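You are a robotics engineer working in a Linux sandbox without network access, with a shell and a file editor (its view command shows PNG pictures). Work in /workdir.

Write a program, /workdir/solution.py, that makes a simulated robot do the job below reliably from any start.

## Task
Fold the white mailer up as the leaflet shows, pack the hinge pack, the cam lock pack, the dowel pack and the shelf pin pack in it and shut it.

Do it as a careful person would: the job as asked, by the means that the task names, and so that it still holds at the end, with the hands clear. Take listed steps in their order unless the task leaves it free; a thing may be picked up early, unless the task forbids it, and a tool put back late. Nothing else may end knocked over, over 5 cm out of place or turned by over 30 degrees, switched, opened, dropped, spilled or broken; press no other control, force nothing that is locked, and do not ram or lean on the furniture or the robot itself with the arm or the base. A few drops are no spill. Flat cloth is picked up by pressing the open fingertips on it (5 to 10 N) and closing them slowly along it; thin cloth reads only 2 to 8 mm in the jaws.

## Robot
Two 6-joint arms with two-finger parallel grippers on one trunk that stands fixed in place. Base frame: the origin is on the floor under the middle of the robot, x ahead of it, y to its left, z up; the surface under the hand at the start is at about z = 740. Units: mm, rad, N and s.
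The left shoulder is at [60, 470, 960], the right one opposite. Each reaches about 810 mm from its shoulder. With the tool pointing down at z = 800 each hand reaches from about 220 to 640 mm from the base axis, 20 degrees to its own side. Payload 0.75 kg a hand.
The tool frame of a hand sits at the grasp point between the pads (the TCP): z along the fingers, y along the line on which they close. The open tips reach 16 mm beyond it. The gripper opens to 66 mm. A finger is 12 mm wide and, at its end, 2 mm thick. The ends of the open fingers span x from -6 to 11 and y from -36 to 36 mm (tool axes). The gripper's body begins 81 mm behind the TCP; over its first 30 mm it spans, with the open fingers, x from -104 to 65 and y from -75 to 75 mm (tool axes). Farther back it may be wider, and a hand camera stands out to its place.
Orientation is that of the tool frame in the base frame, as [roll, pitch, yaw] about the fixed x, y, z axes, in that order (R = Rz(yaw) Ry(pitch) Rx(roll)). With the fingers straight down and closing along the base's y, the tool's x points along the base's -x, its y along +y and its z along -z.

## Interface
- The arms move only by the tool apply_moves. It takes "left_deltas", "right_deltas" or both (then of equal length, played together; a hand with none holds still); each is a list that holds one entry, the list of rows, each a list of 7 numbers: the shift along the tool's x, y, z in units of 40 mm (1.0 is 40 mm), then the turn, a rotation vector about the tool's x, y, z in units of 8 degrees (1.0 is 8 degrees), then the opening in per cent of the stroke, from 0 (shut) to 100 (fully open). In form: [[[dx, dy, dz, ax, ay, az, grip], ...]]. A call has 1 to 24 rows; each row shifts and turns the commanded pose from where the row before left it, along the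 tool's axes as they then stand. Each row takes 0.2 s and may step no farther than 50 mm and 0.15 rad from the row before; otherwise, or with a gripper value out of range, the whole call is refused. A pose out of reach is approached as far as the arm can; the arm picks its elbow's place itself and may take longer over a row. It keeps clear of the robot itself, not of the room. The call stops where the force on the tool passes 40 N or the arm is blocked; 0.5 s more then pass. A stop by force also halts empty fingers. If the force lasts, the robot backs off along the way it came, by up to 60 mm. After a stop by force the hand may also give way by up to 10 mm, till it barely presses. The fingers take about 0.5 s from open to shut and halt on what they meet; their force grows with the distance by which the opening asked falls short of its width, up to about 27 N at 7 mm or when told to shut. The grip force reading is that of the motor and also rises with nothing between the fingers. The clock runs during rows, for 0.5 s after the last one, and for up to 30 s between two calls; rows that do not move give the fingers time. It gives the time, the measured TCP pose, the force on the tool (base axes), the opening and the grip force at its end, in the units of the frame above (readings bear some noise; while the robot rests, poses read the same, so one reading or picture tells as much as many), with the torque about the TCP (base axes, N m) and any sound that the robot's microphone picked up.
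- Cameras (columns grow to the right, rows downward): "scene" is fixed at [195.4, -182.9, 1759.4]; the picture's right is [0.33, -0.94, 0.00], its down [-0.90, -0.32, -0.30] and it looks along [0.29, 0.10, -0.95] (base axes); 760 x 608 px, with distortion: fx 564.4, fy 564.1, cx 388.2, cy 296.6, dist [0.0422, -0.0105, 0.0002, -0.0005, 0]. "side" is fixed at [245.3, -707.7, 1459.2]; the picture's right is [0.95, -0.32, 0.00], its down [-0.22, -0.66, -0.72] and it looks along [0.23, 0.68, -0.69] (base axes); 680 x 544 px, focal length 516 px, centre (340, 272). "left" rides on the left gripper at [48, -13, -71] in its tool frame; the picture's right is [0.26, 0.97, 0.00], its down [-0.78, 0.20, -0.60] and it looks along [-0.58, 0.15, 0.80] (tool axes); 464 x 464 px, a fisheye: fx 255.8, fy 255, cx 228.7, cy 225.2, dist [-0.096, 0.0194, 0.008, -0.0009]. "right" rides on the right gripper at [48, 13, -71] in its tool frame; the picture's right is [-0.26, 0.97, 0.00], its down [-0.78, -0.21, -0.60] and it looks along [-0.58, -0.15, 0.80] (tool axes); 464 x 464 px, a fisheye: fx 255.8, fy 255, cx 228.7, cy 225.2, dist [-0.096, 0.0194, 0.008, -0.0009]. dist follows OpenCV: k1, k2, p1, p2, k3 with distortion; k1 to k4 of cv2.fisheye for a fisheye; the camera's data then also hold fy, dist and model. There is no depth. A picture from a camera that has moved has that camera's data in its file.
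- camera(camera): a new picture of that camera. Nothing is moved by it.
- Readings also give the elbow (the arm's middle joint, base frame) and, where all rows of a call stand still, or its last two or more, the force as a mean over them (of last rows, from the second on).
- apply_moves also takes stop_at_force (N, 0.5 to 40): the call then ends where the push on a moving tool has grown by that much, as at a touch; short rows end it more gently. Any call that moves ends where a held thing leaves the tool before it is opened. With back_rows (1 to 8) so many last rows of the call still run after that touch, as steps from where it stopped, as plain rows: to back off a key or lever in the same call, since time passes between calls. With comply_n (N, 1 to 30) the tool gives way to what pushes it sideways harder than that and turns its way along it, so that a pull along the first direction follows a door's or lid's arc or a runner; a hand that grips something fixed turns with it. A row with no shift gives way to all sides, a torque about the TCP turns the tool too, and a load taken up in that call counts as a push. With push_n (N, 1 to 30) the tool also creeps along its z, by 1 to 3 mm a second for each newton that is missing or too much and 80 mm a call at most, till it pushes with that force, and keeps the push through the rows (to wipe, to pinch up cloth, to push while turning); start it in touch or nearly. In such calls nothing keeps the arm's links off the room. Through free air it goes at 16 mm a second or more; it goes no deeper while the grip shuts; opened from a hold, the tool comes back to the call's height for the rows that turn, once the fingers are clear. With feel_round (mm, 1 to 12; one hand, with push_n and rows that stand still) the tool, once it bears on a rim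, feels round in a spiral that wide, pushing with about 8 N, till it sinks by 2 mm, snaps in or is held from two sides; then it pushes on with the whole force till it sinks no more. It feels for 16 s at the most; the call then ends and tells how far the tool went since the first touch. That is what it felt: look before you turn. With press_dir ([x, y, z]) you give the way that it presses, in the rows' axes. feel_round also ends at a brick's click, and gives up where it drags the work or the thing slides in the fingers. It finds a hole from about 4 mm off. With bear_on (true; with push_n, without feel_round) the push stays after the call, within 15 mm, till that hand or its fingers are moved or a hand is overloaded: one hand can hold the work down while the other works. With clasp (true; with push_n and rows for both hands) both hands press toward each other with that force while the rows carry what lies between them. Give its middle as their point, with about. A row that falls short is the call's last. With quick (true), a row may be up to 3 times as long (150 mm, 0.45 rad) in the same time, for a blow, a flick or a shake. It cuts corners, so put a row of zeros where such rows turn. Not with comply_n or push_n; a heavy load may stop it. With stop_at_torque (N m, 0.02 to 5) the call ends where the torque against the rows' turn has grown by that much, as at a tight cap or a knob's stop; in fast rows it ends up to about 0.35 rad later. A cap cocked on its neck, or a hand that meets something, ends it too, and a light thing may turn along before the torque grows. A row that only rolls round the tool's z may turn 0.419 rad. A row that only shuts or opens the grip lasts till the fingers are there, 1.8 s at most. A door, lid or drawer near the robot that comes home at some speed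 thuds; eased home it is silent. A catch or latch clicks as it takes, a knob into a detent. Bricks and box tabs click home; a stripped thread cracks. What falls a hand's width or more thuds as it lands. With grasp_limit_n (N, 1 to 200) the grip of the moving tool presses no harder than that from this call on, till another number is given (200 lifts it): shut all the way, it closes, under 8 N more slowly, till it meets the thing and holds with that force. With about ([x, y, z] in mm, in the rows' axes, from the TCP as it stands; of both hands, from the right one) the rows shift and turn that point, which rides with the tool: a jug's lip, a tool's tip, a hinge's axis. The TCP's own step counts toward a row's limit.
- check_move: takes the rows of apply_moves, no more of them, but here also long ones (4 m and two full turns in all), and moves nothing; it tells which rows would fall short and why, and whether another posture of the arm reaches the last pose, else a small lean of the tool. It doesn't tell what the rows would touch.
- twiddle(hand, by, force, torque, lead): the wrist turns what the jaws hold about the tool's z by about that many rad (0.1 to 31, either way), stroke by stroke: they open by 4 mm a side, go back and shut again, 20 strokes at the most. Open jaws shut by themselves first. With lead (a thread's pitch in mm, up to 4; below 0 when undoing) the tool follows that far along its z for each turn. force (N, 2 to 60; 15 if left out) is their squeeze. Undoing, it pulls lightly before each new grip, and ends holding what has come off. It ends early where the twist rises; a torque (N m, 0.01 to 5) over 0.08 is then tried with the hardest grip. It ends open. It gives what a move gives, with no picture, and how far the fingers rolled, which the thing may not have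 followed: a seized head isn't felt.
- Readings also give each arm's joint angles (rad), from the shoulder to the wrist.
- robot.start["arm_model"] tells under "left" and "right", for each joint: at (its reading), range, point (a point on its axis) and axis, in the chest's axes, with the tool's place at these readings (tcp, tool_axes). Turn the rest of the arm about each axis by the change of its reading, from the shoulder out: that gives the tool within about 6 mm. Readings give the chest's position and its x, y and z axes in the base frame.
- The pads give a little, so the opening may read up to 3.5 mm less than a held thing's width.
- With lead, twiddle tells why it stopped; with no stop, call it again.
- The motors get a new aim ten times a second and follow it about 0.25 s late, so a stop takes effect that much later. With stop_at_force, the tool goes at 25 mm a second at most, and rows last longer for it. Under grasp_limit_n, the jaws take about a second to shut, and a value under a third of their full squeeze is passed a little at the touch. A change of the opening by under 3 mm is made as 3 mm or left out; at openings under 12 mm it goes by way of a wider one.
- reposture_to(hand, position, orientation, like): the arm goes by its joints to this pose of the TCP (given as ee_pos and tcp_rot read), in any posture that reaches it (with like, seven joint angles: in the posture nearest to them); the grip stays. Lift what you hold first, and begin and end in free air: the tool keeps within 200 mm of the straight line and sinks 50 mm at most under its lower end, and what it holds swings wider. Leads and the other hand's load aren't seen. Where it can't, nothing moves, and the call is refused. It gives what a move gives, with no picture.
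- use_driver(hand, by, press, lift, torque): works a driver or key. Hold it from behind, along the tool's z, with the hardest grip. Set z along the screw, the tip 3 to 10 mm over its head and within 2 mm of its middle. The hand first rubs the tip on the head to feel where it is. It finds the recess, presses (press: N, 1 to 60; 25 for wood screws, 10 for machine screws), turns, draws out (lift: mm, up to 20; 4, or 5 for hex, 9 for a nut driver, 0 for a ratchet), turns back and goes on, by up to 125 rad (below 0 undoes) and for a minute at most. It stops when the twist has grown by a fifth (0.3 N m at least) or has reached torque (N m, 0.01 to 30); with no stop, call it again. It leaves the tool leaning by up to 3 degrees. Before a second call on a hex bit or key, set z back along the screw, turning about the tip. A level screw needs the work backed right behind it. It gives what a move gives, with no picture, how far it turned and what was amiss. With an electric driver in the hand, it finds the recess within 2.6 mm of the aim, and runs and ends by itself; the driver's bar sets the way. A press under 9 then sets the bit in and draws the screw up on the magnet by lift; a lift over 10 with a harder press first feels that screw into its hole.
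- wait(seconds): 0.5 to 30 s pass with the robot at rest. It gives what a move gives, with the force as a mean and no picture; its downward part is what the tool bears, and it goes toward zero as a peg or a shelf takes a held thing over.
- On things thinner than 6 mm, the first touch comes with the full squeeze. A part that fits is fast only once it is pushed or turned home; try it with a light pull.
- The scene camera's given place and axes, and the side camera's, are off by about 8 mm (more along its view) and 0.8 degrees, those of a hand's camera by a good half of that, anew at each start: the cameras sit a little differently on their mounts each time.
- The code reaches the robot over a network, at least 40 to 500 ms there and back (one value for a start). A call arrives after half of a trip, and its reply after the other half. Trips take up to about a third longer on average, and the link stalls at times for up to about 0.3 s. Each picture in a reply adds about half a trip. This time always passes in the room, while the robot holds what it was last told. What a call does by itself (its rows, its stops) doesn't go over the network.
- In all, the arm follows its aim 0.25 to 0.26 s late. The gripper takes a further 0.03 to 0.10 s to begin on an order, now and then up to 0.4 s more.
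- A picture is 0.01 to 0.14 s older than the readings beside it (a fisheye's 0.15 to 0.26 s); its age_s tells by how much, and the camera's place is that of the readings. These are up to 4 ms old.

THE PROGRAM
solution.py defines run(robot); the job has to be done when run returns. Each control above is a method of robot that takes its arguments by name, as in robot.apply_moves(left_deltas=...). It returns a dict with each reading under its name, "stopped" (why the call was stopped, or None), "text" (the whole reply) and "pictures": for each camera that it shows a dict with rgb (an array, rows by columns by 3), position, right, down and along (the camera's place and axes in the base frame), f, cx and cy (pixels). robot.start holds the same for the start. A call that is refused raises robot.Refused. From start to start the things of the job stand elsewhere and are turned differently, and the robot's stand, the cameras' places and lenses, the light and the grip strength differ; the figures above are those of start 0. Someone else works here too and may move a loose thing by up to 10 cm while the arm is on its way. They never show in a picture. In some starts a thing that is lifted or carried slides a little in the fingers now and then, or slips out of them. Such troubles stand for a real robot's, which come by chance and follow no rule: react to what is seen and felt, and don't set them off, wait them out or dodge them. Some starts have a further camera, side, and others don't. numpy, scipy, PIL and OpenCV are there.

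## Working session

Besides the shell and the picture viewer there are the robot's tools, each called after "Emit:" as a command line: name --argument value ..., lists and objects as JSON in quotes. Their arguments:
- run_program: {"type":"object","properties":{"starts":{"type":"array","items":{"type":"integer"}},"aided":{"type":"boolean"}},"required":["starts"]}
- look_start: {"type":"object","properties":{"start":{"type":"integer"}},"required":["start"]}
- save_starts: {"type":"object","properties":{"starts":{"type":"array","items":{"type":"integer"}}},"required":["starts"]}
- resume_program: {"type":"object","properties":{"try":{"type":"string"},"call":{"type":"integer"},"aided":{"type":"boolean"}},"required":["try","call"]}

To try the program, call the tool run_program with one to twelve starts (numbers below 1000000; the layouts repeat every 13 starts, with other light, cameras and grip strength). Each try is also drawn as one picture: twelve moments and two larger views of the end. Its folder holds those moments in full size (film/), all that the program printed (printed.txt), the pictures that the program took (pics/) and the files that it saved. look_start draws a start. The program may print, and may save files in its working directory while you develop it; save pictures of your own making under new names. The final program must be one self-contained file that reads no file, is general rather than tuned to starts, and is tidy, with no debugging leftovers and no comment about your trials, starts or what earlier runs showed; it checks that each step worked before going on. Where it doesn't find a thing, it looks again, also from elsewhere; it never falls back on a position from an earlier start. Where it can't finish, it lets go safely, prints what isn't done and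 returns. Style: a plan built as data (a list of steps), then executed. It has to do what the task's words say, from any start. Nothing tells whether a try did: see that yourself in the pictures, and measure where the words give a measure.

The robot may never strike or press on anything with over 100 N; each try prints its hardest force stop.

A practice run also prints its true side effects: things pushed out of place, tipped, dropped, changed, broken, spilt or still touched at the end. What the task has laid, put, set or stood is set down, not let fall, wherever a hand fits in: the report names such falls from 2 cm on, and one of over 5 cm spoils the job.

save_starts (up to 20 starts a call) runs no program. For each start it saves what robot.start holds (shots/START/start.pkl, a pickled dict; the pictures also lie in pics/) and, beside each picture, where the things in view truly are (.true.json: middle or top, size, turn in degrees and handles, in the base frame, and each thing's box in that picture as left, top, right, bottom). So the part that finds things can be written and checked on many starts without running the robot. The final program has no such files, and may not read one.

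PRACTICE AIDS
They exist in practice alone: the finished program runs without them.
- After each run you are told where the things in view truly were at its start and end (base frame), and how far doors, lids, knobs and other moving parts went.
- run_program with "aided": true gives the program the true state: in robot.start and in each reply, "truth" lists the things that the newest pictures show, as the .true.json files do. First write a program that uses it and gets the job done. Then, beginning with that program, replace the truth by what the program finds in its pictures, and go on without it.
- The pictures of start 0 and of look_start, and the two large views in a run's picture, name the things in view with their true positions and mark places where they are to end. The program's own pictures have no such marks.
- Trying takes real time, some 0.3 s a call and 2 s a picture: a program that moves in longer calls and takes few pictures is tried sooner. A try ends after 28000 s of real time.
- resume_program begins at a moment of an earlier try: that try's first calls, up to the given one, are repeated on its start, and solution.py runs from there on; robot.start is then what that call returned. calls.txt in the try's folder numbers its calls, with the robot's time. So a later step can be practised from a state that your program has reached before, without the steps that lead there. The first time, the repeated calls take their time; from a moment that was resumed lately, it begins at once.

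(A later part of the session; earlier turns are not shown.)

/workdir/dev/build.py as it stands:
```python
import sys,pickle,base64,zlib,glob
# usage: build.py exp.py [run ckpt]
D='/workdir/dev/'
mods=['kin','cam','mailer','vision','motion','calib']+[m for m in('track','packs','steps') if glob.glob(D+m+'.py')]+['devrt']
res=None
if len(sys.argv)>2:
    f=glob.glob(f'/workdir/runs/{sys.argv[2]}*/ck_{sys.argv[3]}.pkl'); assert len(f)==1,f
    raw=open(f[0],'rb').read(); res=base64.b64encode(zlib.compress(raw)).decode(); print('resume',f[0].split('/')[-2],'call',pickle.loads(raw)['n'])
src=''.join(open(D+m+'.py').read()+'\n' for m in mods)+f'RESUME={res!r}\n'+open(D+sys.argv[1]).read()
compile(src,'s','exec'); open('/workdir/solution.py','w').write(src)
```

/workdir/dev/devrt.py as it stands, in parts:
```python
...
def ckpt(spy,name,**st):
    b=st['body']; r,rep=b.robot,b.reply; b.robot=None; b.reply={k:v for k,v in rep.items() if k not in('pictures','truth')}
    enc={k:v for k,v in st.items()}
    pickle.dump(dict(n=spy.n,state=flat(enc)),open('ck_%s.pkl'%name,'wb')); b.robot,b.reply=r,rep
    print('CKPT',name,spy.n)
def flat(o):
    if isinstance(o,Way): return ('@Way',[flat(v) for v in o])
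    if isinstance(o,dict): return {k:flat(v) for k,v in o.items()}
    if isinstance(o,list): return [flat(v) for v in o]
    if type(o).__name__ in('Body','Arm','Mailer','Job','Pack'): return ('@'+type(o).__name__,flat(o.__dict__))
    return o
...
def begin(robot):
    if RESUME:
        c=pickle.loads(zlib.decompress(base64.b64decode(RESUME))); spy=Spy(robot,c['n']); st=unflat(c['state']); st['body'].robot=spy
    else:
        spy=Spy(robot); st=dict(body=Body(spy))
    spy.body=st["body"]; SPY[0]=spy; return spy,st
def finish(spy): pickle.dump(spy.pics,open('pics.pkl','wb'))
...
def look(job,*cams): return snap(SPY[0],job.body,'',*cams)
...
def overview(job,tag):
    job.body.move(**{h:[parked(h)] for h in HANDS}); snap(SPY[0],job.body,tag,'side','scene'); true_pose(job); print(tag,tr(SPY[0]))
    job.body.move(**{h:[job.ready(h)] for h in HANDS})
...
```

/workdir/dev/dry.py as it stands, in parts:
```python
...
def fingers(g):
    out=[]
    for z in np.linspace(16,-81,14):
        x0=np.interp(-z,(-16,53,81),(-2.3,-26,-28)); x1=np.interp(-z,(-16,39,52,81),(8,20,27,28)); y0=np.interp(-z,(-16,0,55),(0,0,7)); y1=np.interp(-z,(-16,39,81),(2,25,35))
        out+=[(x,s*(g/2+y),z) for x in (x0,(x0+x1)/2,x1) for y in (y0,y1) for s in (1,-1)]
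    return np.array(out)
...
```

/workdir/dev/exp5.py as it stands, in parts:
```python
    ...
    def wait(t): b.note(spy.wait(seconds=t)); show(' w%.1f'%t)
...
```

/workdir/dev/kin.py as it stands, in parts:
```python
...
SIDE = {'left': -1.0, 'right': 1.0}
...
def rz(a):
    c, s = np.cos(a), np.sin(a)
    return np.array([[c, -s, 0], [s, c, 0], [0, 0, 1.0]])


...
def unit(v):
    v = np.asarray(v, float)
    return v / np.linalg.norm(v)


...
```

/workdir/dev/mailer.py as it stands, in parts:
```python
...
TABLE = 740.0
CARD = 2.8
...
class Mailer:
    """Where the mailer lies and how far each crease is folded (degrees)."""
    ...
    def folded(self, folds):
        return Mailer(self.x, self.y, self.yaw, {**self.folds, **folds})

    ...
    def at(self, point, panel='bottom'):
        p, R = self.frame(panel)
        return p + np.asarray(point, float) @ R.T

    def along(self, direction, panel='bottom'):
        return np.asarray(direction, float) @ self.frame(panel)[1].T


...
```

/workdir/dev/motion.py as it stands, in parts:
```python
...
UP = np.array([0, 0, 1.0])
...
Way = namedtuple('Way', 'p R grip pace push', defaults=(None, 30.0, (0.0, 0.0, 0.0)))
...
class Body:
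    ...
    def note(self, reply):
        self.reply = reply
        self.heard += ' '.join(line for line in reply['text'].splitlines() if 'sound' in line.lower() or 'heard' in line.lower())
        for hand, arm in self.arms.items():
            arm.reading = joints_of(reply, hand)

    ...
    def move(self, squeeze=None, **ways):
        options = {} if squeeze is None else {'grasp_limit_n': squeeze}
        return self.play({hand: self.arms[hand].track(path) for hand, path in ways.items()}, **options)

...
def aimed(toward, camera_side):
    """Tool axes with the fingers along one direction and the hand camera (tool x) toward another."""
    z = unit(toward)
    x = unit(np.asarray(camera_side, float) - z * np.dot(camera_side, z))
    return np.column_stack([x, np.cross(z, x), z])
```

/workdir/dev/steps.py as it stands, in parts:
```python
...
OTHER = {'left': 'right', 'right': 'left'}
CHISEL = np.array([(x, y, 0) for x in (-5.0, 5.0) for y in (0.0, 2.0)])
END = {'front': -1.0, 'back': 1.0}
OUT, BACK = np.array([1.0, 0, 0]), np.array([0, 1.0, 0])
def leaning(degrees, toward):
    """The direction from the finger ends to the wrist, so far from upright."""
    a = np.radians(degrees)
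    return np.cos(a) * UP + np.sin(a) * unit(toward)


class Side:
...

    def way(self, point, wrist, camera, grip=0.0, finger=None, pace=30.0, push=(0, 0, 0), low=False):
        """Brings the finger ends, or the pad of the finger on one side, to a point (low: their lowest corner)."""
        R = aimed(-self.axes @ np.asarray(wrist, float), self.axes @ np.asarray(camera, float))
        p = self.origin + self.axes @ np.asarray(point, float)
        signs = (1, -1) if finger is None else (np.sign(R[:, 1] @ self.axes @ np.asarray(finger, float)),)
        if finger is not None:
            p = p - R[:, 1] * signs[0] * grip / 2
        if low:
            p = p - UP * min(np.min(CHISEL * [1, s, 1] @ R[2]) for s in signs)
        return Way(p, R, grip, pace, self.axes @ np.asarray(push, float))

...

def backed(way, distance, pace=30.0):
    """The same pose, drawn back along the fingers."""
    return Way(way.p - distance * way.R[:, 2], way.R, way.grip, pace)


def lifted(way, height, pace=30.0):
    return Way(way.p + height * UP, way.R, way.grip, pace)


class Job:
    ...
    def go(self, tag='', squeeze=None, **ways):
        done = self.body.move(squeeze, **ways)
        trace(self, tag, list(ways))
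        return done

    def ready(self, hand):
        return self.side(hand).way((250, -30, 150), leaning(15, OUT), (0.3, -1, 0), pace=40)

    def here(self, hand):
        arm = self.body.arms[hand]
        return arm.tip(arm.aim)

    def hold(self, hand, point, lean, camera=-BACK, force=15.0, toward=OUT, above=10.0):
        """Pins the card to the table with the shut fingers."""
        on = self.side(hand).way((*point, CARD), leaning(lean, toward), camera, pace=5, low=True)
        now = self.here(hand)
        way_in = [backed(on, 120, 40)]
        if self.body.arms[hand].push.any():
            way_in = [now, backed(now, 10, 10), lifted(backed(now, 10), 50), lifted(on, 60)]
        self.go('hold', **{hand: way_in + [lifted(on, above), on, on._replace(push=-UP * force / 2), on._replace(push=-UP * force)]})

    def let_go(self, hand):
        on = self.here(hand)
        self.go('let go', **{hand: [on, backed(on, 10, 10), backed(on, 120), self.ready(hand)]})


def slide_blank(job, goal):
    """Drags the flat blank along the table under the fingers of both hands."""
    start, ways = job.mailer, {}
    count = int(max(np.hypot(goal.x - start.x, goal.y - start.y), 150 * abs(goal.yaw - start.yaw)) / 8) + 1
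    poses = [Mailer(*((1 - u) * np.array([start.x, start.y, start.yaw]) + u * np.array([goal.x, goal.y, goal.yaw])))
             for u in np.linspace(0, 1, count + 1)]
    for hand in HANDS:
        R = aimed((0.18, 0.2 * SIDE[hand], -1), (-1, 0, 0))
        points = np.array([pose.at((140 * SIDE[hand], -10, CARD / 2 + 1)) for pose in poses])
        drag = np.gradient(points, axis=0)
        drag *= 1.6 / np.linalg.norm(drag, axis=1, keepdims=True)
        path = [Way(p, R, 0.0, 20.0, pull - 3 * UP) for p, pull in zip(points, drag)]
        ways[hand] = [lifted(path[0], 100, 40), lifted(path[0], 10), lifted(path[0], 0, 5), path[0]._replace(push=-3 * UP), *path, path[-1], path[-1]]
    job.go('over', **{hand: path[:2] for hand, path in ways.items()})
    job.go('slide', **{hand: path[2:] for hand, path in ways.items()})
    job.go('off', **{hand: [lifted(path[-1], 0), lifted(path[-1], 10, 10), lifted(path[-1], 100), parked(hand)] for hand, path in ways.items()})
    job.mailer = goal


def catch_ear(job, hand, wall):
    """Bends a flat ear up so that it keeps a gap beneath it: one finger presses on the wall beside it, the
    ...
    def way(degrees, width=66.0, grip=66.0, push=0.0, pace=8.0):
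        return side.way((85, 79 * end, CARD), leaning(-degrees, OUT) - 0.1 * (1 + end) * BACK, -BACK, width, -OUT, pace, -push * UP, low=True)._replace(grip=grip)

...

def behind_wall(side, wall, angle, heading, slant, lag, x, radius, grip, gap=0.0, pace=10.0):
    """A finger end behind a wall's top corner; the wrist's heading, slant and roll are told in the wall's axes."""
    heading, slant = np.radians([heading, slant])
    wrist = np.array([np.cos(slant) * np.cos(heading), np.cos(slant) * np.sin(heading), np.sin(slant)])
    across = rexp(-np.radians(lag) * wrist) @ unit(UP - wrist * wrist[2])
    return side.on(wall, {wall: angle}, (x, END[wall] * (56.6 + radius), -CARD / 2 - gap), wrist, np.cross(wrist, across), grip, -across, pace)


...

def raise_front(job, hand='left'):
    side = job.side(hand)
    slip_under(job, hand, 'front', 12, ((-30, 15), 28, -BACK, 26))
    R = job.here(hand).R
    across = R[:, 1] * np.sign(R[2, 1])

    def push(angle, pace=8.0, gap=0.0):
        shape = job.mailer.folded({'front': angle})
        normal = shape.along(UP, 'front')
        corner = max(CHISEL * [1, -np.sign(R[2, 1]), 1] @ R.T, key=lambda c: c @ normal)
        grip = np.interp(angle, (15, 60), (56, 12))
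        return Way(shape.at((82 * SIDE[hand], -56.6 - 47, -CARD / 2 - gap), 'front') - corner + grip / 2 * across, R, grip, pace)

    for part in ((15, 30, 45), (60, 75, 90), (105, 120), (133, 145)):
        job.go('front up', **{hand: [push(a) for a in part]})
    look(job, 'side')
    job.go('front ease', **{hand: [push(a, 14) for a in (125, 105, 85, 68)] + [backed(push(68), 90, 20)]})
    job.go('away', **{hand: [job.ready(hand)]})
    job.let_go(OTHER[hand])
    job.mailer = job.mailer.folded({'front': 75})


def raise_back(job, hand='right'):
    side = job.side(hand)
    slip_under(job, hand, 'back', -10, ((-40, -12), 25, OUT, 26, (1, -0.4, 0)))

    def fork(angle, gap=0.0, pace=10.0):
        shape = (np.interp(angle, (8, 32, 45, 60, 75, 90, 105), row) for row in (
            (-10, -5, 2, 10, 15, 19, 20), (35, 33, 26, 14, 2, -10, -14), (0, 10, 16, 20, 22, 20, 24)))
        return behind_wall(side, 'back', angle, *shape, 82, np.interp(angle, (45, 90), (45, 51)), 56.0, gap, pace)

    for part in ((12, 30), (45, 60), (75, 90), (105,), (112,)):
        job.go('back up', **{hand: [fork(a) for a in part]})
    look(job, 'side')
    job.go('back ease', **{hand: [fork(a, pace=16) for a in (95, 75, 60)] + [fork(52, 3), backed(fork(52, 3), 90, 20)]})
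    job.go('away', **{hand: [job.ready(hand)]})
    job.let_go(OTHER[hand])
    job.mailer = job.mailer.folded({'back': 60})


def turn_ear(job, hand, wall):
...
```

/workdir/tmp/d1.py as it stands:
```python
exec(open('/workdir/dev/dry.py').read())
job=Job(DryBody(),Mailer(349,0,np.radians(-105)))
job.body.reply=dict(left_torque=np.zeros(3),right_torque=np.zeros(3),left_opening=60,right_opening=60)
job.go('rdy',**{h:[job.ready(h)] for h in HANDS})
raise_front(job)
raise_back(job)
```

Emit:
resume_program --try "026_start0" --call 48 --aided true

```text
start 0: the program ran to its end; ended at 137 s after 24 calls; force stops 0; side effects: sp mailer is still touched; sp mailer left front ear is still touched; picture: runs/028_start0/film.png
truly, at the start (base frame, mm): white mailer middle [339.0, -84.0, 741.0], turned -121.0 degrees; hinge pack middle [683.0, 164.0, 751.0], turned 13.0 degrees; white mailer inside top [342.0, -86.0, 743.0], turned -121.0 degrees; cam lock pack middle [479.0, 331.0, 749.0], turned 121.0 degrees; dowel pack middle [385.0, -405.0, 749.0], turned -13.0 degrees; shelf pin pack middle [567.0, -364.0, 748.0], turned 8.0 degrees; white mailer left front ear middle [329.0, 62.0, 741.0], turned to -0.0 degrees (shut 90.0, open 0.0); white mailer left outer wall middle [406.0, 25.0, 741.0], turned to -0.0 degrees (shut 90.0, open 0.0); white mailer left wall top middle [423.0, 53.0, 741.0], turned to 0.0 degrees (shut 90.0, open 0.0); white mailer left inner wall middle [440.0, 81.0, 741.0], turned to 0.0 degrees (shut 90.0, open 0.0); white mailer front wall middle [266.0, -39.0, 741.0], turned to 0.0 degrees (shut 90.0, open 0.0); white mailer right back ear middle [348.0, -231.0, 741.0], turned to 0.0 degrees (shut 90.0,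 open 0.0); white mailer left back ear middle [474.0, -26.0, 741.0], turned to 0.0 degrees (shut 90.0, open 0.0); white mailer right outer wall middle [272.0, -193.0, 741.0], turned to -0.0 degrees (shut 90.0, open 0.0); white mailer right lid wing middle [428.0, -266.0, 741.0], turned to 0.0 degrees (shut 90.0, open 0.0); white mailer back wall middle [412.0, -129.0, 741.0], turned to -0.0 degrees (shut 90.0, open 0.0)
truly, at the end (base frame, mm): white mailer middle [352.0, -10.0, 741.0], turned -105.0 degrees; hinge pack middle [683.0, 164.0, 751.0], turned 13.0 degrees; white mailer inside top [356.0, -11.0, 743.0], turned -105.0 degrees; cam lock pack middle [479.0, 331.0, 749.0], turned 121.0 degrees; dowel pack middle [385.0, -405.0, 749.0], turned -13.0 degrees; shelf pin pack middle [567.0, -364.0, 748.0], turned 8.0 degrees; white mailer left front ear middle [323.0, 119.0, 771.0], turned to 28.1 degrees (shut 90.0, open 0.0); white mailer front wall middle [282.0, 9.0, 766.0], turned to 56.7 degrees (shut 90.0, open 0.0); white mailer left outer wall middle [386.0, 113.0, 741.0], turned to 0.0 degrees (shut 90.0, open 0.0); white mailer back wall middle [435.0, -33.0, 742.0], turned to 0.0 degrees (shut 90.0, open 0.0); white mailer left wall top middle [394.0, 145.0, 742.0], turned to 0.7 degrees (shut 90.0, open 0.0); white mailer left back ear middle [465.0, 83.0, 742.0], turned to 0.1 degrees (shut 90.0, open 0.0); white mailer left inner wall middle [403.0, 176.0, 742.0], turned to 0.1 degrees (shut 90.0, open 0.0); white mailer right front ear middle [252.0, -107.0, 765.0], turned to 1.1 degrees (shut 90.0, open 0.0); white mailer right outer wall middle [319.0, -134.0, 742.0], turned to 0.6 degrees (shut 90.0, open 0.0); white mailer right back ear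 middle [403.0, -148.0, 742.0], turned to 1.1 degrees (shut 90.0, open 0.0)
truly, parts that move: white mailer left front ear turns from 90 (shut) to 0 (open) degrees: -0 at the start, -0 to 44.6 on the way, 28.1 at the end; white mailer left outer wall turns from 90 (shut) to 0 (open) degrees: -0 at the start, -0.2 to 0.2 on the way, 0 at the end; white mailer left wall top turns from 90 (shut) to 0 (open) degrees: 0 at the start, 0 to 0.7 on the way, 0.7 at the end; white mailer left inner wall turns from 90 (shut) to 0 (open) degrees: 0 at the start, 0 to 0.1 on the way, 0.1 at the end; white mailer front wall turns from 90 (shut) to 0 (open) degrees: 0 at the start, 0 to 94.2 on the way, 56.7 at the end; white mailer right back ear turns from 90 (shut) to 0 (open) degrees: 0 at the start, 0 to 3.4 on the way, 1.1 at the end; white mailer left back ear turns from 90 (shut) to 0 (open) degrees: 0 at the start, 0 to 0.1 on the way, 0.1 at the end; white mailer right outer wall turns from 90 (shut) to 0 (open) degrees: -0 at the start, -0 to 3.7 on the way, 0.6 at the end
CKPT under 55
56 hold | r [-39.8 -30.6   2.9] e[ 0.2  1.4 -1.8] F[-0.2 -1.2 22.7] o0  M[349.0, -6.0, 741.0] -103.0 t0 fw=16 lfe=40 rbe=1 rfe=1 row=1
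10 fw 10.9 e [-4.   0.6 -6.6] F [ 0.4  4.7 -9.4] pin [ 0.8  0.6 22.7] [-39.7 -30.5   1.4] [349.0, -6.0, 741.0] -103.0 0
18 fw 14.3 e [-4.9 -1.5 -9.2] F [ -1.1   1.4 -11.3] pin [ 1.8  0.2 23.1] [-39.7 -30.5   1.4] [349.0, -6.0, 741.0] -103.0 0
26 fw 19.4 e [ -5.   -3.3 -10.8] F [ -2.8  -1.  -11.4] pin [ 0.9 -0.2 22.8] [-40.3 -30.2   2. ] [349.0, -6.0, 741.0] -103.0 0
34 fw 26.5 e [ -5.3  -3.7 -11.5] F [ -3.   -2.  -11.5] pin [ 0.5  0.9 23.6] [-40.2 -30.    1.9] [349.0, -6.0, 741.0] -103.0 0
42 fw 33.8 e [ -5.2  -5.1 -12.1] F [ -4.3  -2.6 -12.2] pin [ 1.5 -0.  23.6] [-40.2 -30.    1.9] [349.0, -6.0, 741.0] -103.0 0
50 fw 41.2 e [ -5.1  -6.2 -12. ] F [ -3.5  -4.  -10. ] pin [ 1.1 -0.1 22.6] [-40.2 -30.    1.9] [349.0, -6.0, 741.0] -103.0 0
60 fw 51.9 e [ -5.8  -6.6 -11.9] F [-4.9 -5.3 -8.3] pin [-0.   0.5 23. ] [-40.2 -30.    1.9] [349.0, -6.0, 741.0] -103.0 0
70 fw 66.0 e [ -5.9  -5.9 -10.3] F [-7.1 -8.8 -1.4] pin [ 1.3 -0.5 24.1] [-40.2 -30.    1.9] [349.0, -6.0, 741.0] -103.0 0
80 fw 77.6 e [-6.1 -5.1 -9.8] F [ -7.3 -10.7  -2.5] pin [ 0.   0.2 23. ] [-40.2 -30.    1.9] [349.0, -6.0, 741.0] -103.0 0
90 fw 91.6 e [-5.3 -4.  -7.8] F [-5.1 -8.   0.2] pin [ 0.6 -0.6 22.7] [-40.2 -30.    1.9] [349.0, -6.0, 741.0] -103.0 0
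100 fw 94.1 e [-4.2 -9.7 -6.7] F [ -9.9 -13.9   3.4] pin [ 2.6  0.6 24.7] [-39.8 -30.3   1.8] [349.0, -7.0, 741.0] -104.0 0
110 fw 94.2 e [ -3.3 -10.6  -4.7] F [-11.6 -17.7   7.8] pin [ 3.   1.1 25.5] [-37.2 -25.2   0.7] [352.0, -10.0, 741.0] -105.0 0
100 fw 93.9 e [-3.4 -3.7 -6.7] F [-0.2  2.4 -5.7] pin [ 3.   1.4 25.3] [-37.3 -25.4   0.9] [352.0, -10.0, 741.0] -105.0 0
80 fw 80.2 e [-1.4 -0.1 -2.4] F [-0.4  3.3 -2.9] pin [ 2.4  1.  24.6] [-37.3 -25.4   0.9] [352.0, -10.0, 741.0] -105.0 0
60 fw 66.7 e [-2.1  0.9 -0.2] F [ 0.3  3.5 -1.8] pin [ 1.9  1.7 24.1] [-37.3 -25.4   0.9] [352.0, -10.0, 741.0] -105.0 0
40 fw 56.7 e [-1.2  0.4 -1.9] F [-0.5  2.2  1.8] pin [ 2.1  1.2 23.7] [-37.6 -25.1   0.9] [352.0, -10.0, 741.0] -105.0 0
```

```bash
cd /workdir/dev; cat > exp16.py <<'E'
def run(robot):
    spy,st=begin(robot); b=st['body']; job=Job(b,st['M']); hand='left'
    try:
        side=job.side(hand); wall='front'
        job.hold('right',(-40,-32),30,-BACK,20,(1,0.5,0),above=25)
        R = job.here(hand).R
        across = R[:, 1] * np.sign(R[2, 1])
        def push(angle, pace=8.0, gap=0.0):
            shape = job.mailer.folded({'front': angle})
            normal = shape.along(UP, 'front')
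            corner = max(CHISEL * [1, -np.sign(R[2, 1]), 1] @ R.T, key=lambda c: c @ normal)
            grip = 56
            return Way(shape.at((76 * SIDE[hand], -56.6 - 47, -CARD / 2 - gap), 'front') - corner + grip / 2 * across, R, grip, pace)
        fw=lambda:(spy.truth.get('front wall',{}).get('now'),spy.truth.get('left front ear',{}).get('now'),round(b.reply['time']))
        b.move(left=[push(a) for a in (15,30,45,60,75)])
        for hold in (0,0,0,10,30,90):
            b.move(left=[push(a) for a in (60,80,95)]); top=fw()
            for _ in range(int(np.ceil(hold/30))): b.note(spy.wait(seconds=min(hold,30)))
            b.move(left=[push(a,12) for a in (75,55,35)]); r0=fw()
            b.note(spy.wait(seconds=10)); b.move(left=[push(35)])
            print('hold',hold,'top',top,'rest',r0,'later',fw())
        b.note(spy.wait(seconds=30)); b.note(spy.wait(seconds=30)); b.move(left=[push(35)]); print(fw())
        job.go('out',left=[backed(push(35),90,20),job.ready('left')]); job.let_go('right'); overview(job,'front'); ckpt(spy,'front',body=b,M=job.mailer)
    finally: finish(spy)
E
python3 build.py exp16.py 028 under
```

```text
resume 028_start0 call 55
```

Emit:
resume_program --try "028_start0" --call 55 --aided true

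```text
start 0: the program ran to its end; ended at 419 s after 40 calls; force stops 0; side effects: none; picture: runs/029_start0/film.png
truly, at the start (base frame, mm): white mailer middle [339.0, -84.0, 741.0], turned -121.0 degrees; hinge pack middle [683.0, 164.0, 751.0], turned 13.0 degrees; white mailer inside top [342.0, -86.0, 743.0], turned -121.0 degrees; cam lock pack middle [479.0, 331.0, 749.0], turned 121.0 degrees; dowel pack middle [385.0, -405.0, 749.0], turned -13.0 degrees; shelf pin pack middle [567.0, -364.0, 748.0], turned 8.0 degrees; white mailer left front ear middle [329.0, 62.0, 741.0], turned to -0.0 degrees (shut 90.0, open 0.0); white mailer left outer wall middle [406.0, 25.0, 741.0], turned to -0.0 degrees (shut 90.0, open 0.0); white mailer left wall top middle [423.0, 53.0, 741.0], turned to 0.0 degrees (shut 90.0, open 0.0); white mailer left inner wall middle [440.0, 81.0, 741.0], turned to 0.0 degrees (shut 90.0, open 0.0); white mailer front wall middle [266.0, -39.0, 741.0], turned to 0.0 degrees (shut 90.0, open 0.0); white mailer right back ear middle [348.0, -231.0, 741.0], turned to 0.0 degrees (shut 90.0, open 0.0); white mailer left back ear middle [474.0, -26.0, 741.0], turned to 0.0 degrees (shut 90.0, open 0.0); white mailer right outer wall middle [272.0, -193.0, 741.0], turned to -0.0 degrees (shut 90.0, open 0.0); white mailer right lid wing middle [428.0, -266.0, 741.0], turned to 0.0 degrees (shut 90.0, open 0.0); white mailer back wall middle [412.0, -129.0, 741.0], turned to -0.0 degrees (shut 90.0, open 0.0)
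truly, at the end (base frame, mm): white mailer middle [350.0, -7.0, 741.0], turned -104.0 degrees; hinge pack middle [683.0, 164.0, 751.0], turned 13.0 degrees; white mailer inside top [354.0, -8.0, 743.0], turned -104.0 degrees; cam lock pack middle [479.0, 331.0, 749.0], turned 121.0 degrees; dowel pack middle [385.0, -405.0, 749.0], turned -13.0 degrees; shelf pin pack middle [567.0, -364.0, 748.0], turned 8.0 degrees; white mailer left inner wall middle [397.0, 180.0, 742.0], turned to 0.0 degrees (shut 90.0, open 0.0); white mailer right inner wall middle [304.0, -195.0, 742.0], turned to 0.0 degrees (shut 90.0, open 0.0); white mailer left wall top middle [389.0, 149.0, 742.0], turned to 0.3 degrees (shut 90.0, open 0.0); white mailer right wall top middle [312.0, -164.0, 742.0], turned to 0.2 degrees (shut 90.0, open 0.0); white mailer left front ear middle [315.0, 123.0, 770.0], turned to 22.0 degrees (shut 90.0, open 0.0); white mailer right front ear middle [251.0, -106.0, 765.0], turned to 0.8 degrees (shut 90.0, open 0.0); white mailer left outer wall middle [381.0, 117.0, 742.0], turned to 0.0 degrees (shut 90.0, open 0.0); white mailer right outer wall middle [319.0, -132.0, 742.0], turned to 0.5 degrees (shut 90.0, open 0.0); white mailer left back ear middle [461.0, 89.0, 742.0], turned to 0.1 degrees (shut 90.0, open 0.0); white mailer right back ear middle [404.0, -144.0, 742.0], turned to 0.9 degrees (shut 90.0, open 0.0)
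truly, parts that move: white mailer left front ear turns from 90 (shut) to 0 (open) degrees: -0 at the start, -0 to 43.3 on the way, 22 at the end; white mailer left outer wall turns from 90 (shut) to 0 (open) degrees: -0 at the start, -0.2 to 0.2 on the way, 0 at the end; white mailer left wall top turns from 90 (shut) to 0 (open) degrees: 0 at the start, 0 to 0.3 on the way, 0.3 at the end; white mailer left inner wall turns from 90 (shut) to 0 (open) degrees: 0 at the start, 0 to 0.1 on the way, 0 at the end; white mailer front wall turns from 90 (shut) to 0 (open) degrees: 0 at the start, 0 to 94.3 on the way, 54.5 at the end; white mailer right back ear turns from 90 (shut) to 0 (open) degrees: 0 at the start, 0 to 3.4 on the way, 0.9 at the end; white mailer left back ear turns from 90 (shut) to 0 (open) degrees: 0 at the start, 0 to 0.1 on the way, 0.1 at the end; white mailer right outer wall turns from 90 (shut) to 0 (open) degrees: -0 at the start, -0 to 3.7 on the way, 0.5 at the end
56 hold | r [-39.8 -30.6   2.9] e[ 0.2  1.4 -1.8] F[-0.8 -0.1 22. ] o0  M[349.0, -6.0, 741.0] -103.0 t0 fw=16 lfe=40 rbe=1 rfe=1 row=1
hold 0 top (94.3, 33.3, 120) rest (55.7, 37.2, 122) later (53.8, 35.9, 133)
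hold 0 top (93.9, 36.0, 136) rest (57.9, 33.9, 137) later (55.5, 33.7, 149)
hold 0 top (94.0, 35.5, 151) rest (58.7, 31.7, 153) later (56.9, 31.4, 165)
hold 10 top (94.0, 35.6, 167) rest (60.6, 28.8, 180) later (58.6, 28.3, 191)
hold 30 top (94.0, 35.7, 193) rest (60.9, 28.5, 226) later (58.7, 28.5, 238)
hold 90 top (93.4, 35.7, 240) rest (59.2, 26.8, 334) later (57.1, 26.1, 345)
(56.1, 25.1, 407)
90 out | l [-252.2  -30.4  150.3] e[-2.2 -0.4  0.3] F[-0.4  1.1 -2.2] o0  M[351.0, -8.0, 741.0] -104.0 t0 fw=54 lfe=22 rbe=1 rfe=1
91 let go | r [249.5 -28.2 151. ] e[-0.5  1.8  1. ] F[-3.3  2.3 -0.3] o0  M[350.0, -7.0, 741.0] -104.0 t0 lfe=22 rbe=1 rfe=1
front M[350.0, -7.0, 741.0] -104.0 t0 lfe=22 rbe=1 rfe=1
CKPT front 95
```

```bash
cd /workdir/dev; cp steps.py ../tmp/steps_old1.py; python3 - <<'E'
s=open('steps.py').read()
a=s.index("    def way(self, point"); b=s.index("def backed(")
s=s[:a]+'''    def way(self, point, wrist, camera, grip=0.0, finger=None, pace=30.0, press=None, force=0.0):
        """Brings the finger ends, or the end of the finger on one side, to a point. With press, it is the
        corner that leads in that direction, and the hand pushes that way with the force."""
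        R = aimed(-self.axes @ np.asarray(wrist, float), self.axes @ np.asarray(camera, float))
        p, push = self.origin + self.axes @ np.asarray(point, float), np.zeros(3)
        signs = (1, -1) if finger is None else (np.sign(R[:, 1] @ self.axes @ np.asarray(finger, float)),)
        if finger is not None:
            p = p - R[:, 1] * signs[0] * grip / 2
        if press is not None:
            direction = self.axes @ unit(press)
            p = p - direction * max(np.max(CHISEL * [1, s, 1] @ R.T @ direction) for s in signs)
            push = force * direction
        return Way(p, R, grip, pace, push)

    def spatula(self, point, elevation, heading, pace=10.0, press=None, force=0.0):
        """The lower finger of the open hand, held flat."""
        wrist = leaning(90 - elevation, rz(np.radians(heading)) @ OUT)
        return self.way(point, wrist, np.cross(wrist, UP), 56.0, -UP, pace, press, force)


def on_panel(panel, folds, x, y, face=-1.0):
    """A point on a panel's outer (-1) or inner (1) face as a hand's side sees it, and the direction into the card."""
    shape = Mailer(0, 0, 0, folds)
    return shape.at((x, y, face * CARD / 2), panel) - TABLE * UP, shape.along(-np.sign(face) * UP, panel)


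'''+s[b:]
a=s.index("    def hold(self"); b=s.index("def slide_blank")
s=s[:a]+'''    def hold(self, hand, point, wrist, camera=-BACK, force=20.0, above=10.0):
        """Pins the card to the table with the shut fingers."""
        on = self.side(hand).way((*point, CARD), wrist, camera, pace=5, press=-UP)
        now = self.here(hand)
        way_in = [backed(on, 120, 40)]
        if self.body.arms[hand].push.any():
            way_in = [now, backed(now, 10, 10), lifted(backed(now, 10), 50), lifted(on, 60)]
        self.go('hold', **{hand: way_in + [lifted(on, above), on, on._replace(push=-UP * force / 2), on._replace(push=-UP * force)]})

    def let_go(self, hand):
        on = self.here(hand)
        self.go('let go', **{hand: [on, backed(on, 10, 10), backed(on, 120), self.ready(hand)]})


'''+s[b:]
s=s.replace("-BACK, width, -OUT, pace, -push * UP, low=True)","-BACK, width, -OUT, pace, -UP, push)")
s=s[:s.index("def behind_wall")]+'''def raise_front(job, hand='left'):
    catch_ear(job, hand, 'front')
    side = job.side(hand)
    job.go('aside', **{hand: [job.ready(hand)._replace(grip=56.0)]})
    job.hold(OTHER[hand], (104, -20), leaning(25, OUT), force=15)
    job.go('under', **{hand: [side.spatula((x, -101.6, z), 35, -12, pace) for x, z, pace in (
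        (175, 50, 35), (158, 9, 15), (150, 5, 6), (130, 4, 6), (76, 4, 7))]})
    job.hold(OTHER[hand], (-40, -32), leaning(30, (1, 0.5, 0)), above=25)

    def sweep(angle, pace, force):
        point, normal = on_panel('front', {'front': angle}, 76, -103.6)
        return side.spatula(point, 35, -12, pace, normal, force)

    job.go('front up', **{hand: [sweep(a, 8, 6) for a in (15, 30, 45, 60, 75, 88, 94, 94)]})
    job.go('front ease', **{hand: [sweep(75, 12, 3), sweep(55, 12, 0), sweep(40, 12, 0), backed(sweep(40, 12, 0), 90, 20), job.ready(hand)]})
    job.let_go(OTHER[hand])
    job.mailer = job.mailer.folded({'front': 55})


def rock(job, hand, degrees):
    """Presses the leaning front wall outward, so that the rest of the mailer rises off the table."""
    side, rest, ways = job.side(hand), job.mailer.folds['front'], []
    for angle in np.linspace(rest + 15, rest - 6 - degrees, 6):
        point, normal = on_panel('front', {'front': angle}, 0, -101.6, 1)
        ways.append(side.way(point, leaning(12, (1, 0.5, 0)), BACK, 50.0, None, 4, normal, 1.0))
    job.go('rock', **{hand: [lifted(ways[0], 90, 40), ways[0]._replace(pace=20), *ways[1:]]})


def raise_back(job, hand='right'):
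    side = job.side(hand)
    rock(job, OTHER[hand], 15)
    look(job, 'side')
    job.go('under', **{hand: [side.spatula((x, y, z), 28, 15, pace) for x, y, z, pace in (
        (200, 200, 90, 40), (175, 200, 25, 20), (115, 184, 22, 10))]})
    look(job, 'side')
    job.hold(OTHER[hand], (0, 12), leaning(30, (1, -0.8, 0)), BACK, 22, above=25)

    def sweep(angle, pace, force):
        point, normal = on_panel('back', {'back': angle}, 115, 186)
        return side.spatula(point, np.interp(angle, (10, 60), (28, 15)), np.interp(angle, (10, 80), (15, 35)), pace, normal, force)

    for part in ((15, 30), (45, 60), (75, 90), (100,), (108,)):
        job.go('back up', **{hand: [sweep(a, 12, 3) for a in part]})
    look(job, 'side')
    job.go('back ease', **{hand: [sweep(a, 20, 0) for a in (90, 75, 60, 50)] + [backed(sweep(50, 20, 0), 60, 20), job.ready(hand)]})
    job.let_go(OTHER[hand])
    job.mailer = job.mailer.folded({'back': 58})


def turn_ear(job, hand, wall):
    side, end, name, ways = job.side(hand), END[wall], 'right %s ear' % wall, []
    for angle in (-30, -5, 20, 45, 70, 95, 115, 130):
        point, normal = on_panel(name, {wall: job.mailer.folds[wall] + 5, name: angle}, 95 + 40, end * (56.6 + 22))
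        ways.append(side.way(point, leaning(np.interp(angle, (30, 120), (40, 25)), OUT), end * BACK, pace=9, press=normal, force=2.0 * (angle > 0)))
    job.go('ear in', **{hand: [backed(ways[0], 90, 40), ways[0]._replace(pace=20), *ways[1:]]})
    job.go('ear back', **{hand: [way._replace(pace=16, push=np.zeros(3)) for way in ways[-2:2:-1]] + [backed(ways[3], 80)]})
    job.mailer = job.mailer.folded({'%s %s ear' % (hand, wall): 65})


def turn_ears(job, hand):
    job.hold(OTHER[hand], (20, 0), leaning(10, OUT), -OUT)
    for wall in ('front', 'back'):
        turn_ear(job, hand, wall)
    job.go('away', **{hand: [job.ready(hand)]})
    job.let_go(OTHER[hand])


def raise_side(job, hand):
    side = job.side(hand)
    rock(job, OTHER[hand], 18)
    job.go('under', **{hand: [side.spatula((x, 25, z), 33, 0, pace) for x, z, pace in ((260, 70, 40), (240, 9, 15), (200, 6, 8))]})
    look(job, 'side')
    job.hold(OTHER[hand], (10, 0), leaning(10, OUT), -OUT, above=25)

    def sweep(angle, pace, force):
        point, normal = on_panel('right outer', {'right outer': angle}, 200, 25)
        return side.spatula(point, 33, 0, pace, normal, force)

    for part in ((15, 30), (45, 60), (75, 90), (105,), (115,)):
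        job.go('side up', **{hand: [sweep(a, 12, 3) for a in part]})
    look(job, 'side')
    job.go('side ease', **{hand: [sweep(a, 20, 0) for a in (90, 75, 60, 50)] + [backed(sweep(50, 20, 0), 40, 20), job.ready(hand)]})
    job.let_go(OTHER[hand])
    job.mailer = job.mailer.folded({hand + ' outer': 60})
'''
open('steps.py','w').write(s)
E
cat >> ../tmp/d1.py <<'E'
turn_ears(job,'left'); turn_ears(job,'right'); raise_side(job,'left'); raise_side(job,'right')
E
python3 ../tmp/d1.py
```

```text
rdy          l+r rows   7 room 0.75(j2) step 0.13 table 212 plat  66 hands 390 body - fingers -
over         l rows  12 room 0.65(j1) step 0.15 table  77 plat  57 hands 254 body - fingers -
shut         l rows   5 room 0.65(j1) step 0.01 table  77 plat  56 hands 276 body - fingers -
tilt         l rows  21 room 0.40(j1) step 0.04 table  61 plat  39 hands 185 body - fingers -
open         l rows  11 room 0.40(j1) step 0.08 table  61 plat  39 hands 185 body - fingers -
aside        l rows   7 room 0.82(j1) step 0.13 table 151 plat  69 hands 267 body - fingers -
hold         r rows  14 room 0.23(j4) step 0.10 table  59 plat  40 hands 295 body - fingers -
under        l rows  28 room 0.63(j1) step 0.17 table  19 plat  30 hands 146 body - fingers -
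hold         r rows  20 room 0.23(j4) step 0.17 table  47 plat  42 hands  43 body - fingers -
front up     l rows  13 room 0.66(j1) step 0.03 table  26 plat  29 hands   7 body - fingers -
front ease   l rows  21 room 0.69(j2) step 0.18 table  44 plat  36 hands  12 body - fingers -
let go       r rows  14 room 0.37(j1) step 0.14 table  47 plat  66 hands 180 body - fingers -
rock         l rows  37 room 0.54(j5) step 0.11 table  93 plat  29 hands 139 body - fingers 0 front
under        r rows  21 room 0.38(j1) step 0.18 table  24 plat  83 hands 164 body - fingers -
hold         l rows  19 room 0.27(j4) step 0.10 table  48 plat  29 hands 163 body 10 front fingers 0 front
back up      r rows   4 room 0.39(j1) step 0.04 table  32 plat 166 hands 155 body - fingers -
back up      r rows   6 room 0.44(j1) step 0.03 table  62 plat 162 hands 136 body - fingers -
back up      r rows   6 room 0.52(j1) step 0.04 table  93 plat 160 hands 102 body - fingers -
back up      r rows   2 room 0.64(j1) step 0.04 table 108 plat 139 hands  91 body - fingers -
back up      r rows   2 room 0.67(j1) step 0.03 table 104 plat 122 hands  85 body - fingers -
back ease    r rows  23 room 0.48(j1) step 0.17 table  80 plat  66 hands  89 body - fingers -
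let go       l rows  29 room 0.27(j4) step 0.12 table  48 plat  40 hands 208 body 10 front fingers -
hold         r rows  23 room 0.28(j5) step 0.15 table  82 plat  68 hands 195 body - fingers -
ear in       l rows  43 room 0.66(j1) step 0.14 table  33 plat  63 hands  38 body - fingers 0 left front ear
ear back     l rows  15 room 0.67(j1) step 0.07 table  63 plat  99 hands  47 body - fingers -
   UNREACHABLE left [403.  84. 779.] [0.66 0.67 1.59 0.68 0.8  3.07]
   UNREACHABLE left [402.  71. 778.] [ 0.7   0.69  1.53  0.58  0.81 -3.08]
ear in       l rows 232 room -0.03(j5) step 0.14 table  35 plat 124 hands  37 body 4 left wing fingers 0 left back ear
   UNREACHABLE left [402.  71. 778.] [ 0.7   0.69  1.53  0.58  0.81 -3.08]
   UNREACHABLE left [403.  84. 779.] [0.66 0.67 1.59 0.68 0.8  3.07]
ear back     l rows 114 room -0.03(j5) step 0.06 table  62 plat 124 hands  45 body 4 left wing fingers -
away         l rows  22 room 0.37(j5) step 0.14 table 127 plat 142 hands 151 body - fingers -
let go       r rows  21 room 0.28(j5) step 0.15 table  82 plat  66 hands 195 body - fingers -
hold         l rows  25 room 0.40(j1) step 0.14 table  82 plat  97 hands 195 body 29 left back ear fingers -
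ear in       r rows  93 room 0.21(j4) step 0.19 table  33 plat -31 hands  38 body - fingers 0 right front ear
ear back     r rows  39 room 0.21(j4) step 0.13 table  63 plat   7 hands  42 body - fingers -
ear in       r rows 238 room 0.09(j5) step 0.14 table  35 plat  28 hands  37 body 9 right wing fingers 0 right back ear
ear back     r rows 117 room 0.09(j5) step 0.12 table  62 plat  44 hands  41 body 9 right wing fingers -
away         r rows  22 room 0.32(j5) step 0.12 table 126 plat  48 hands 151 body - fingers -
let go       l rows  23 room 0.40(j1) step 0.14 table  82 plat  97 hands 195 body 29 left back ear fingers -
rock         r rows  37 room 0.49(j1) step 0.12 table  91 plat  25 hands 139 body - fingers 0 front
under        l rows  17 room 0.44(j1) step 0.15 table  18 plat 150 hands 155 body - fingers -
hold         r rows  55 room 0.27(j5) step 0.11 table  82 plat  25 hands 135 body 28 right back ear fingers 1 front
side up      l rows   5 room 0.47(j1) step 0.03 table  28 plat 149 hands 118 body - fingers -
side up      l rows   6 room 0.57(j1) step 0.02 table  70 plat 157 hands  88 body - fingers -
side up      l rows   6 room 0.64(j1) step 0.02 table 104 plat 163 hands  44 body - fingers -
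side up      l rows   3 room 0.61(j1) step 0.02 table 112 plat 157 hands  22 body - fingers -
side up      l rows   2 room 0.59(j1) step 0.02 table 106 plat 154 hands  14 body 27 left wing fingers -
side ease    l rows  16 room 0.61(j1) step 0.16 table  90 plat 142 hands  18 body - fingers -
let go       r rows  21 room 0.27(j5) step 0.15 table  82 plat  66 hands 185 body 28 right back ear fingers -
rock         l rows  37 room 0.54(j5) step 0.11 table  91 plat  27 hands 139 body - fingers 0 front
under        r rows  24 room 0.48(j2) step 0.20 table  18 plat  41 hands 155 body - fingers -
hold         l rows  55 room 0.38(j1) step 0.11 table  82 plat  27 hands 135 body 11 left inner fingers 1 front
side up      r rows   5 room 0.63(j2) step 0.04 table  28 plat  54 hands 118 body - fingers -
side up      r rows   6 room 0.66(j2) step 0.04 table  70 plat  61 hands  88 body - fingers -
side up      r rows   6 room 0.57(j4) step 0.03 table 104 plat  71 hands  44 body - fingers -
side up      r rows   3 room 0.53(j4) step 0.03 table 112 plat  84 hands  22 body - fingers -
side up      r rows   2 room 0.51(j4) step 0.03 table 106 plat  91 hands  14 body 27 right wing fingers -
side ease    r rows  22 room 0.53(j4) step 0.21 table  90 plat  61 hands  18 body - fingers -
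let go       l rows  23 room 0.38(j1) step 0.15 table  82 plat  95 hands 185 body 11 left inner fingers -
```

```bash
cd /workdir/dev; python3 - <<'E'
s=open('steps.py').read()
s=s.replace("35, -12, pace","35, 10, pace")
s=s.replace("leaning(np.interp(angle, (30, 120), (40, 25)), OUT), end * BACK,","leaning(np.interp(angle, (30, 120), (38, 25)), (1, 0.1, 0)), -OUT,")
s=s.replace("job.hold(OTHER[hand], (10, 0), leaning(10, OUT), -OUT, above=25)","job.hold(OTHER[hand], (25, 0), leaning(5, OUT), -OUT, above=25)")
s=s.replace("for part in ((15, 30), (45, 60), (75, 90), (105,), (115,)):","for part in ((15, 30), (45, 60), (75, 90), (105,)):")
open('steps.py','w').write(s)
E
python3 ../tmp/d1.py | egrep "front |ear |UNR|side|hold"
```

```text
aside        l rows   7 room 0.82(j1) step 0.13 table 151 plat  69 hands 267 body - fingers -
hold         r rows  14 room 0.23(j4) step 0.10 table  59 plat  40 hands 295 body - fingers -
hold         r rows  20 room 0.23(j4) step 0.17 table  47 plat  42 hands  40 body - fingers -
front up     l rows  13 room 0.59(j1) step 0.02 table  26 plat  46 hands   8 body - fingers -
front ease   l rows  18 room 0.63(j1) step 0.15 table  44 plat  53 hands  13 body - fingers -
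hold         l rows  19 room 0.27(j4) step 0.10 table  48 plat  29 hands 163 body 10 front fingers 0 front
let go       l rows  29 room 0.27(j4) step 0.12 table  48 plat  40 hands 208 body 10 front fingers -
hold         r rows  23 room 0.28(j5) step 0.15 table  82 plat  68 hands 195 body - fingers -
ear in       l rows  45 room 0.65(j1) step 0.09 table  19 plat  60 hands  28 body - fingers 0 left front ear
ear back     l rows  13 room 0.66(j1) step 0.06 table  48 plat  92 hands  39 body - fingers -
ear in       l rows  28 room 0.31(j1) step 0.19 table  21 plat 148 hands  28 body 1 left wing fingers 0 left back ear
ear back     l rows  11 room 0.48(j1) step 0.05 table  48 plat 154 hands  40 body 13 left wing fingers -
hold         l rows  25 room 0.40(j1) step 0.14 table  82 plat  97 hands 195 body 29 left back ear fingers -
ear in       r rows  86 room 0.27(j4) step 0.13 table  19 plat -29 hands  28 body - fingers 0 right front ear
ear back     r rows  32 room 0.27(j4) step 0.12 table  48 plat  -1 hands  34 body - fingers -
ear in       r rows  48 room 0.39(j4) step 0.12 table  21 plat  52 hands  28 body 1 right wing fingers 0 right back ear
ear back     r rows  21 room 0.39(j4) step 0.12 table  48 plat  80 hands  34 body 10 right wing fingers -
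let go       l rows  23 room 0.40(j1) step 0.14 table  82 plat  97 hands 195 body 29 left back ear fingers -
hold         r rows  55 room 0.24(j5) step 0.11 table  81 plat  25 hands 141 body - fingers 1 front
side up      l rows   5 room 0.47(j1) step 0.03 table  28 plat 149 hands 126 body - fingers -
side up      l rows   6 room 0.57(j1) step 0.02 table  70 plat 157 hands  93 body - fingers -
side up      l rows   6 room 0.64(j1) step 0.02 table 104 plat 163 hands  50 body - fingers -
side up      l rows   3 room 0.61(j1) step 0.02 table 112 plat 157 hands  28 body - fingers -
side ease    l rows  15 room 0.61(j1) step 0.16 table  90 plat 142 hands  38 body - fingers -
hold         l rows  56 room 0.37(j1) step 0.11 table  81 plat  27 hands 141 body 9 left inner fingers 1 front
side up      r rows   5 room 0.63(j2) step 0.04 table  28 plat  54 hands 126 body - fingers -
side up      r rows   6 room 0.66(j2) step 0.04 table  70 plat  61 hands  93 body - fingers -
side up      r rows   6 room 0.57(j4) step 0.03 table 104 plat  71 hands  50 body - fingers -
side up      r rows   3 room 0.53(j4) step 0.03 table 112 plat  84 hands  28 body - fingers -
side ease    r rows  21 room 0.55(j4) step 0.21 table  90 plat  61 hands  38 body - fingers -
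```

```bash
cd /workdir/dev; cat > exp17.py <<'E'
def run(robot):
    spy,st=begin(robot); b=st['body']; job=Job(b,st['M'].folded({'front':55}))
    try:
        raise_back(job)
        overview(job,'back'); ckpt(spy,'back',body=b,M=job.mailer)
    finally: finish(spy)
E
python3 build.py exp17.py 029 front
```

```text
resume 029_start0 call 95
```

Emit:
resume_program --try "029_start0" --call 95 --aided true

```text
start 0: the program ran to its end; ended at 462 s after 19 calls; force stops 0; side effects: none; picture: runs/030_start0/film.png
truly, at the start (base frame, mm): white mailer middle [339.0, -84.0, 741.0], turned -121.0 degrees; hinge pack middle [683.0, 164.0, 751.0], turned 13.0 degrees; white mailer inside top [342.0, -86.0, 743.0], turned -121.0 degrees; cam lock pack middle [479.0, 331.0, 749.0], turned 121.0 degrees; dowel pack middle [385.0, -405.0, 749.0], turned -13.0 degrees; shelf pin pack middle [567.0, -364.0, 748.0], turned 8.0 degrees; white mailer left front ear middle [329.0, 62.0, 741.0], turned to -0.0 degrees (shut 90.0, open 0.0); white mailer left outer wall middle [406.0, 25.0, 741.0], turned to -0.0 degrees (shut 90.0, open 0.0); white mailer left wall top middle [423.0, 53.0, 741.0], turned to 0.0 degrees (shut 90.0, open 0.0); white mailer left inner wall middle [440.0, 81.0, 741.0], turned to 0.0 degrees (shut 90.0, open 0.0); white mailer front wall middle [266.0, -39.0, 741.0], turned to 0.0 degrees (shut 90.0, open 0.0); white mailer right back ear middle [348.0, -231.0, 741.0], turned to 0.0 degrees (shut 90.0, open 0.0); white mailer left back ear middle [474.0, -26.0, 741.0], turned to 0.0 degrees (shut 90.0, open 0.0); white mailer right outer wall middle [272.0, -193.0, 741.0], turned to -0.0 degrees (shut 90.0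, open 0.0); white mailer right lid wing middle [428.0, -266.0, 741.0], turned to 0.0 degrees (shut 90.0, open 0.0); white mailer back wall middle [412.0, -129.0, 741.0], turned to -0.0 degrees (shut 90.0, open 0.0)
truly, at the end (base frame, mm): white mailer middle [344.0, -5.0, 741.0], turned -104.0 degrees; hinge pack middle [683.0, 164.0, 751.0], turned 13.0 degrees; white mailer inside top [347.0, -6.0, 743.0], turned -104.0 degrees; cam lock pack middle [479.0, 331.0, 749.0], turned 121.0 degrees; dowel pack middle [385.0, -405.0, 749.0], turned -13.0 degrees; shelf pin pack middle [567.0, -364.0, 748.0], turned 8.0 degrees; white mailer left inner wall middle [391.0, 182.0, 742.0], turned to 0.0 degrees (shut 90.0, open 0.0); white mailer right inner wall middle [296.0, -192.0, 742.0], turned to 0.0 degrees (shut 90.0, open 0.0); white mailer right wall top middle [304.0, -161.0, 742.0], turned to 0.2 degrees (shut 90.0, open 0.0); white mailer left wall top middle [383.0, 151.0, 742.0], turned to 0.2 degrees (shut 90.0, open 0.0); white mailer left front ear middle [304.0, 127.0, 768.0], turned to 21.9 degrees (shut 90.0, open 0.0); white mailer right front ear middle [240.0, -102.0, 761.0], turned to 0.8 degrees (shut 90.0, open 0.0); white mailer right outer wall middle [312.0, -129.0, 742.0], turned to 0.1 degrees (shut 90.0, open 0.0); white mailer left outer wall middle [375.0, 119.0, 742.0], turned to 0.0 degrees (shut 90.0, open 0.0); white mailer right back ear middle [396.0, -142.0, 742.0], turned to 0.9 degrees (shut 90.0, open 0.0); white mailer left back ear middle [455.0, 90.0, 742.0], turned to 0.1 degrees (shut 90.0, open 0.0)
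truly, parts that move: white mailer left front ear turns from 90 (shut) to 0 (open) degrees: -0 at the start, -0 to 43.3 on the way, 21.9 at the end; white mailer left outer wall turns from 90 (shut) to 0 (open) degrees: -0 at the start, -0.2 to 0.2 on the way, 0 at the end; white mailer left wall top turns from 90 (shut) to 0 (open) degrees: 0 at the start, 0 to 0.3 on the way, 0.2 at the end; white mailer left inner wall turns from 90 (shut) to 0 (open) degrees: 0 at the start, 0 to 0.1 on the way, 0 at the end; white mailer front wall turns from 90 (shut) to 0 (open) degrees: 0 at the start, 0 to 94.3 on the way, 43.2 at the end; white mailer right back ear turns from 90 (shut) to 0 (open) degrees: 0 at the start, 0 to 3.4 on the way, 0.9 at the end; white mailer left back ear turns from 90 (shut) to 0 (open) degrees: 0 at the start, 0 to 0.1 on the way, 0.1 at the end; white mailer right outer wall turns from 90 (shut) to 0 (open) degrees: -0 at the start, -0 to 3.7 on the way, 0.1 at the end
97 rock | l [ -1.6 -90.8  27.9] e[-1.6  0.8 -2.1] F[2.3 3.3 1. ] o50  M[347.0, -6.0, 744.0] -104.0 t3 fw=33 lfe=22 rfe=1
99 under | r [101.8 181.7  47.9] e[-0.5  1.1  1.2] F[ 3.4 -4.2  3. ] o56  M[347.0, -5.0, 745.0] -104.0 t3 fw=33 lfe=22 rbe=1 rfe=1 rlw=1
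101 hold | l [-1.7 12.6  3.5] e[-1.7  0.6 -1.5] F[-1.2 -0.2 22.9] o0  M[343.0, -4.0, 741.0] -104.0 t0 fw=43 lfe=22 rbe=1 rlw=1
102 back up | r [ 98.9 161.   91.4] e[-5.9 -5.7  2.7] F[-2.2  2.9 -3.6] o56  M[343.0, -4.0, 741.0] -104.0 t0 fw=43 lfe=22 rbe=1 rlw=1
103 back up | r [105.3 115.1 138.4] e[-3.3 -7.2  0.5] F[-2.7  4.6 -2.5] o56  M[343.0, -4.0, 741.0] -104.0 t0 fw=43 lfe=22 rbe=1 rfe=1 rlw=1
104 back up | r [108.   49.  155.4] e[-1.  -9.  -2.4] F[-3.2  5.1 -3.3] o56  M[343.0, -4.0, 741.0] -104.0 t0 fw=43 lfe=22 rbe=1 rfe=1
105 back up | r [108.8  26.2 153.7] e[-0.3 -9.1 -3.1] F[-2.9  3.9 -2.5] o56  M[343.0, -4.0, 741.0] -104.0 t0 fw=43 lfe=22 rbe=1 rfe=1
106 back up | r [109.3   8.2 149.4] e[ 0.3 -9.6 -3.9] F[-2.7  3.4 -3.4] o56  M[343.0, -4.0, 741.0] -104.0 t0 fw=43 lfe=22 rbe=1 rfe=1
108 back ease | r [249.1 -28.9 151.4] e[-0.9  1.1  1.4] F[-2.8  3.3  0.3] o0  M[343.0, -4.0, 741.0] -104.0 t0 fw=43 lfe=22 rbe=1 rfe=1
110 let go | l [-249.9  -29.7  150.2] e[0.1 0.3 0.2] F[ 0.3 -0.5 -3.5] o0  M[344.0, -5.0, 741.0] -104.0 t0 lfe=22 rbe=1 rfe=1
back M[344.0, -5.0, 741.0] -104.0 t0 lfe=22 rbe=1 rfe=1
CKPT back 114
```

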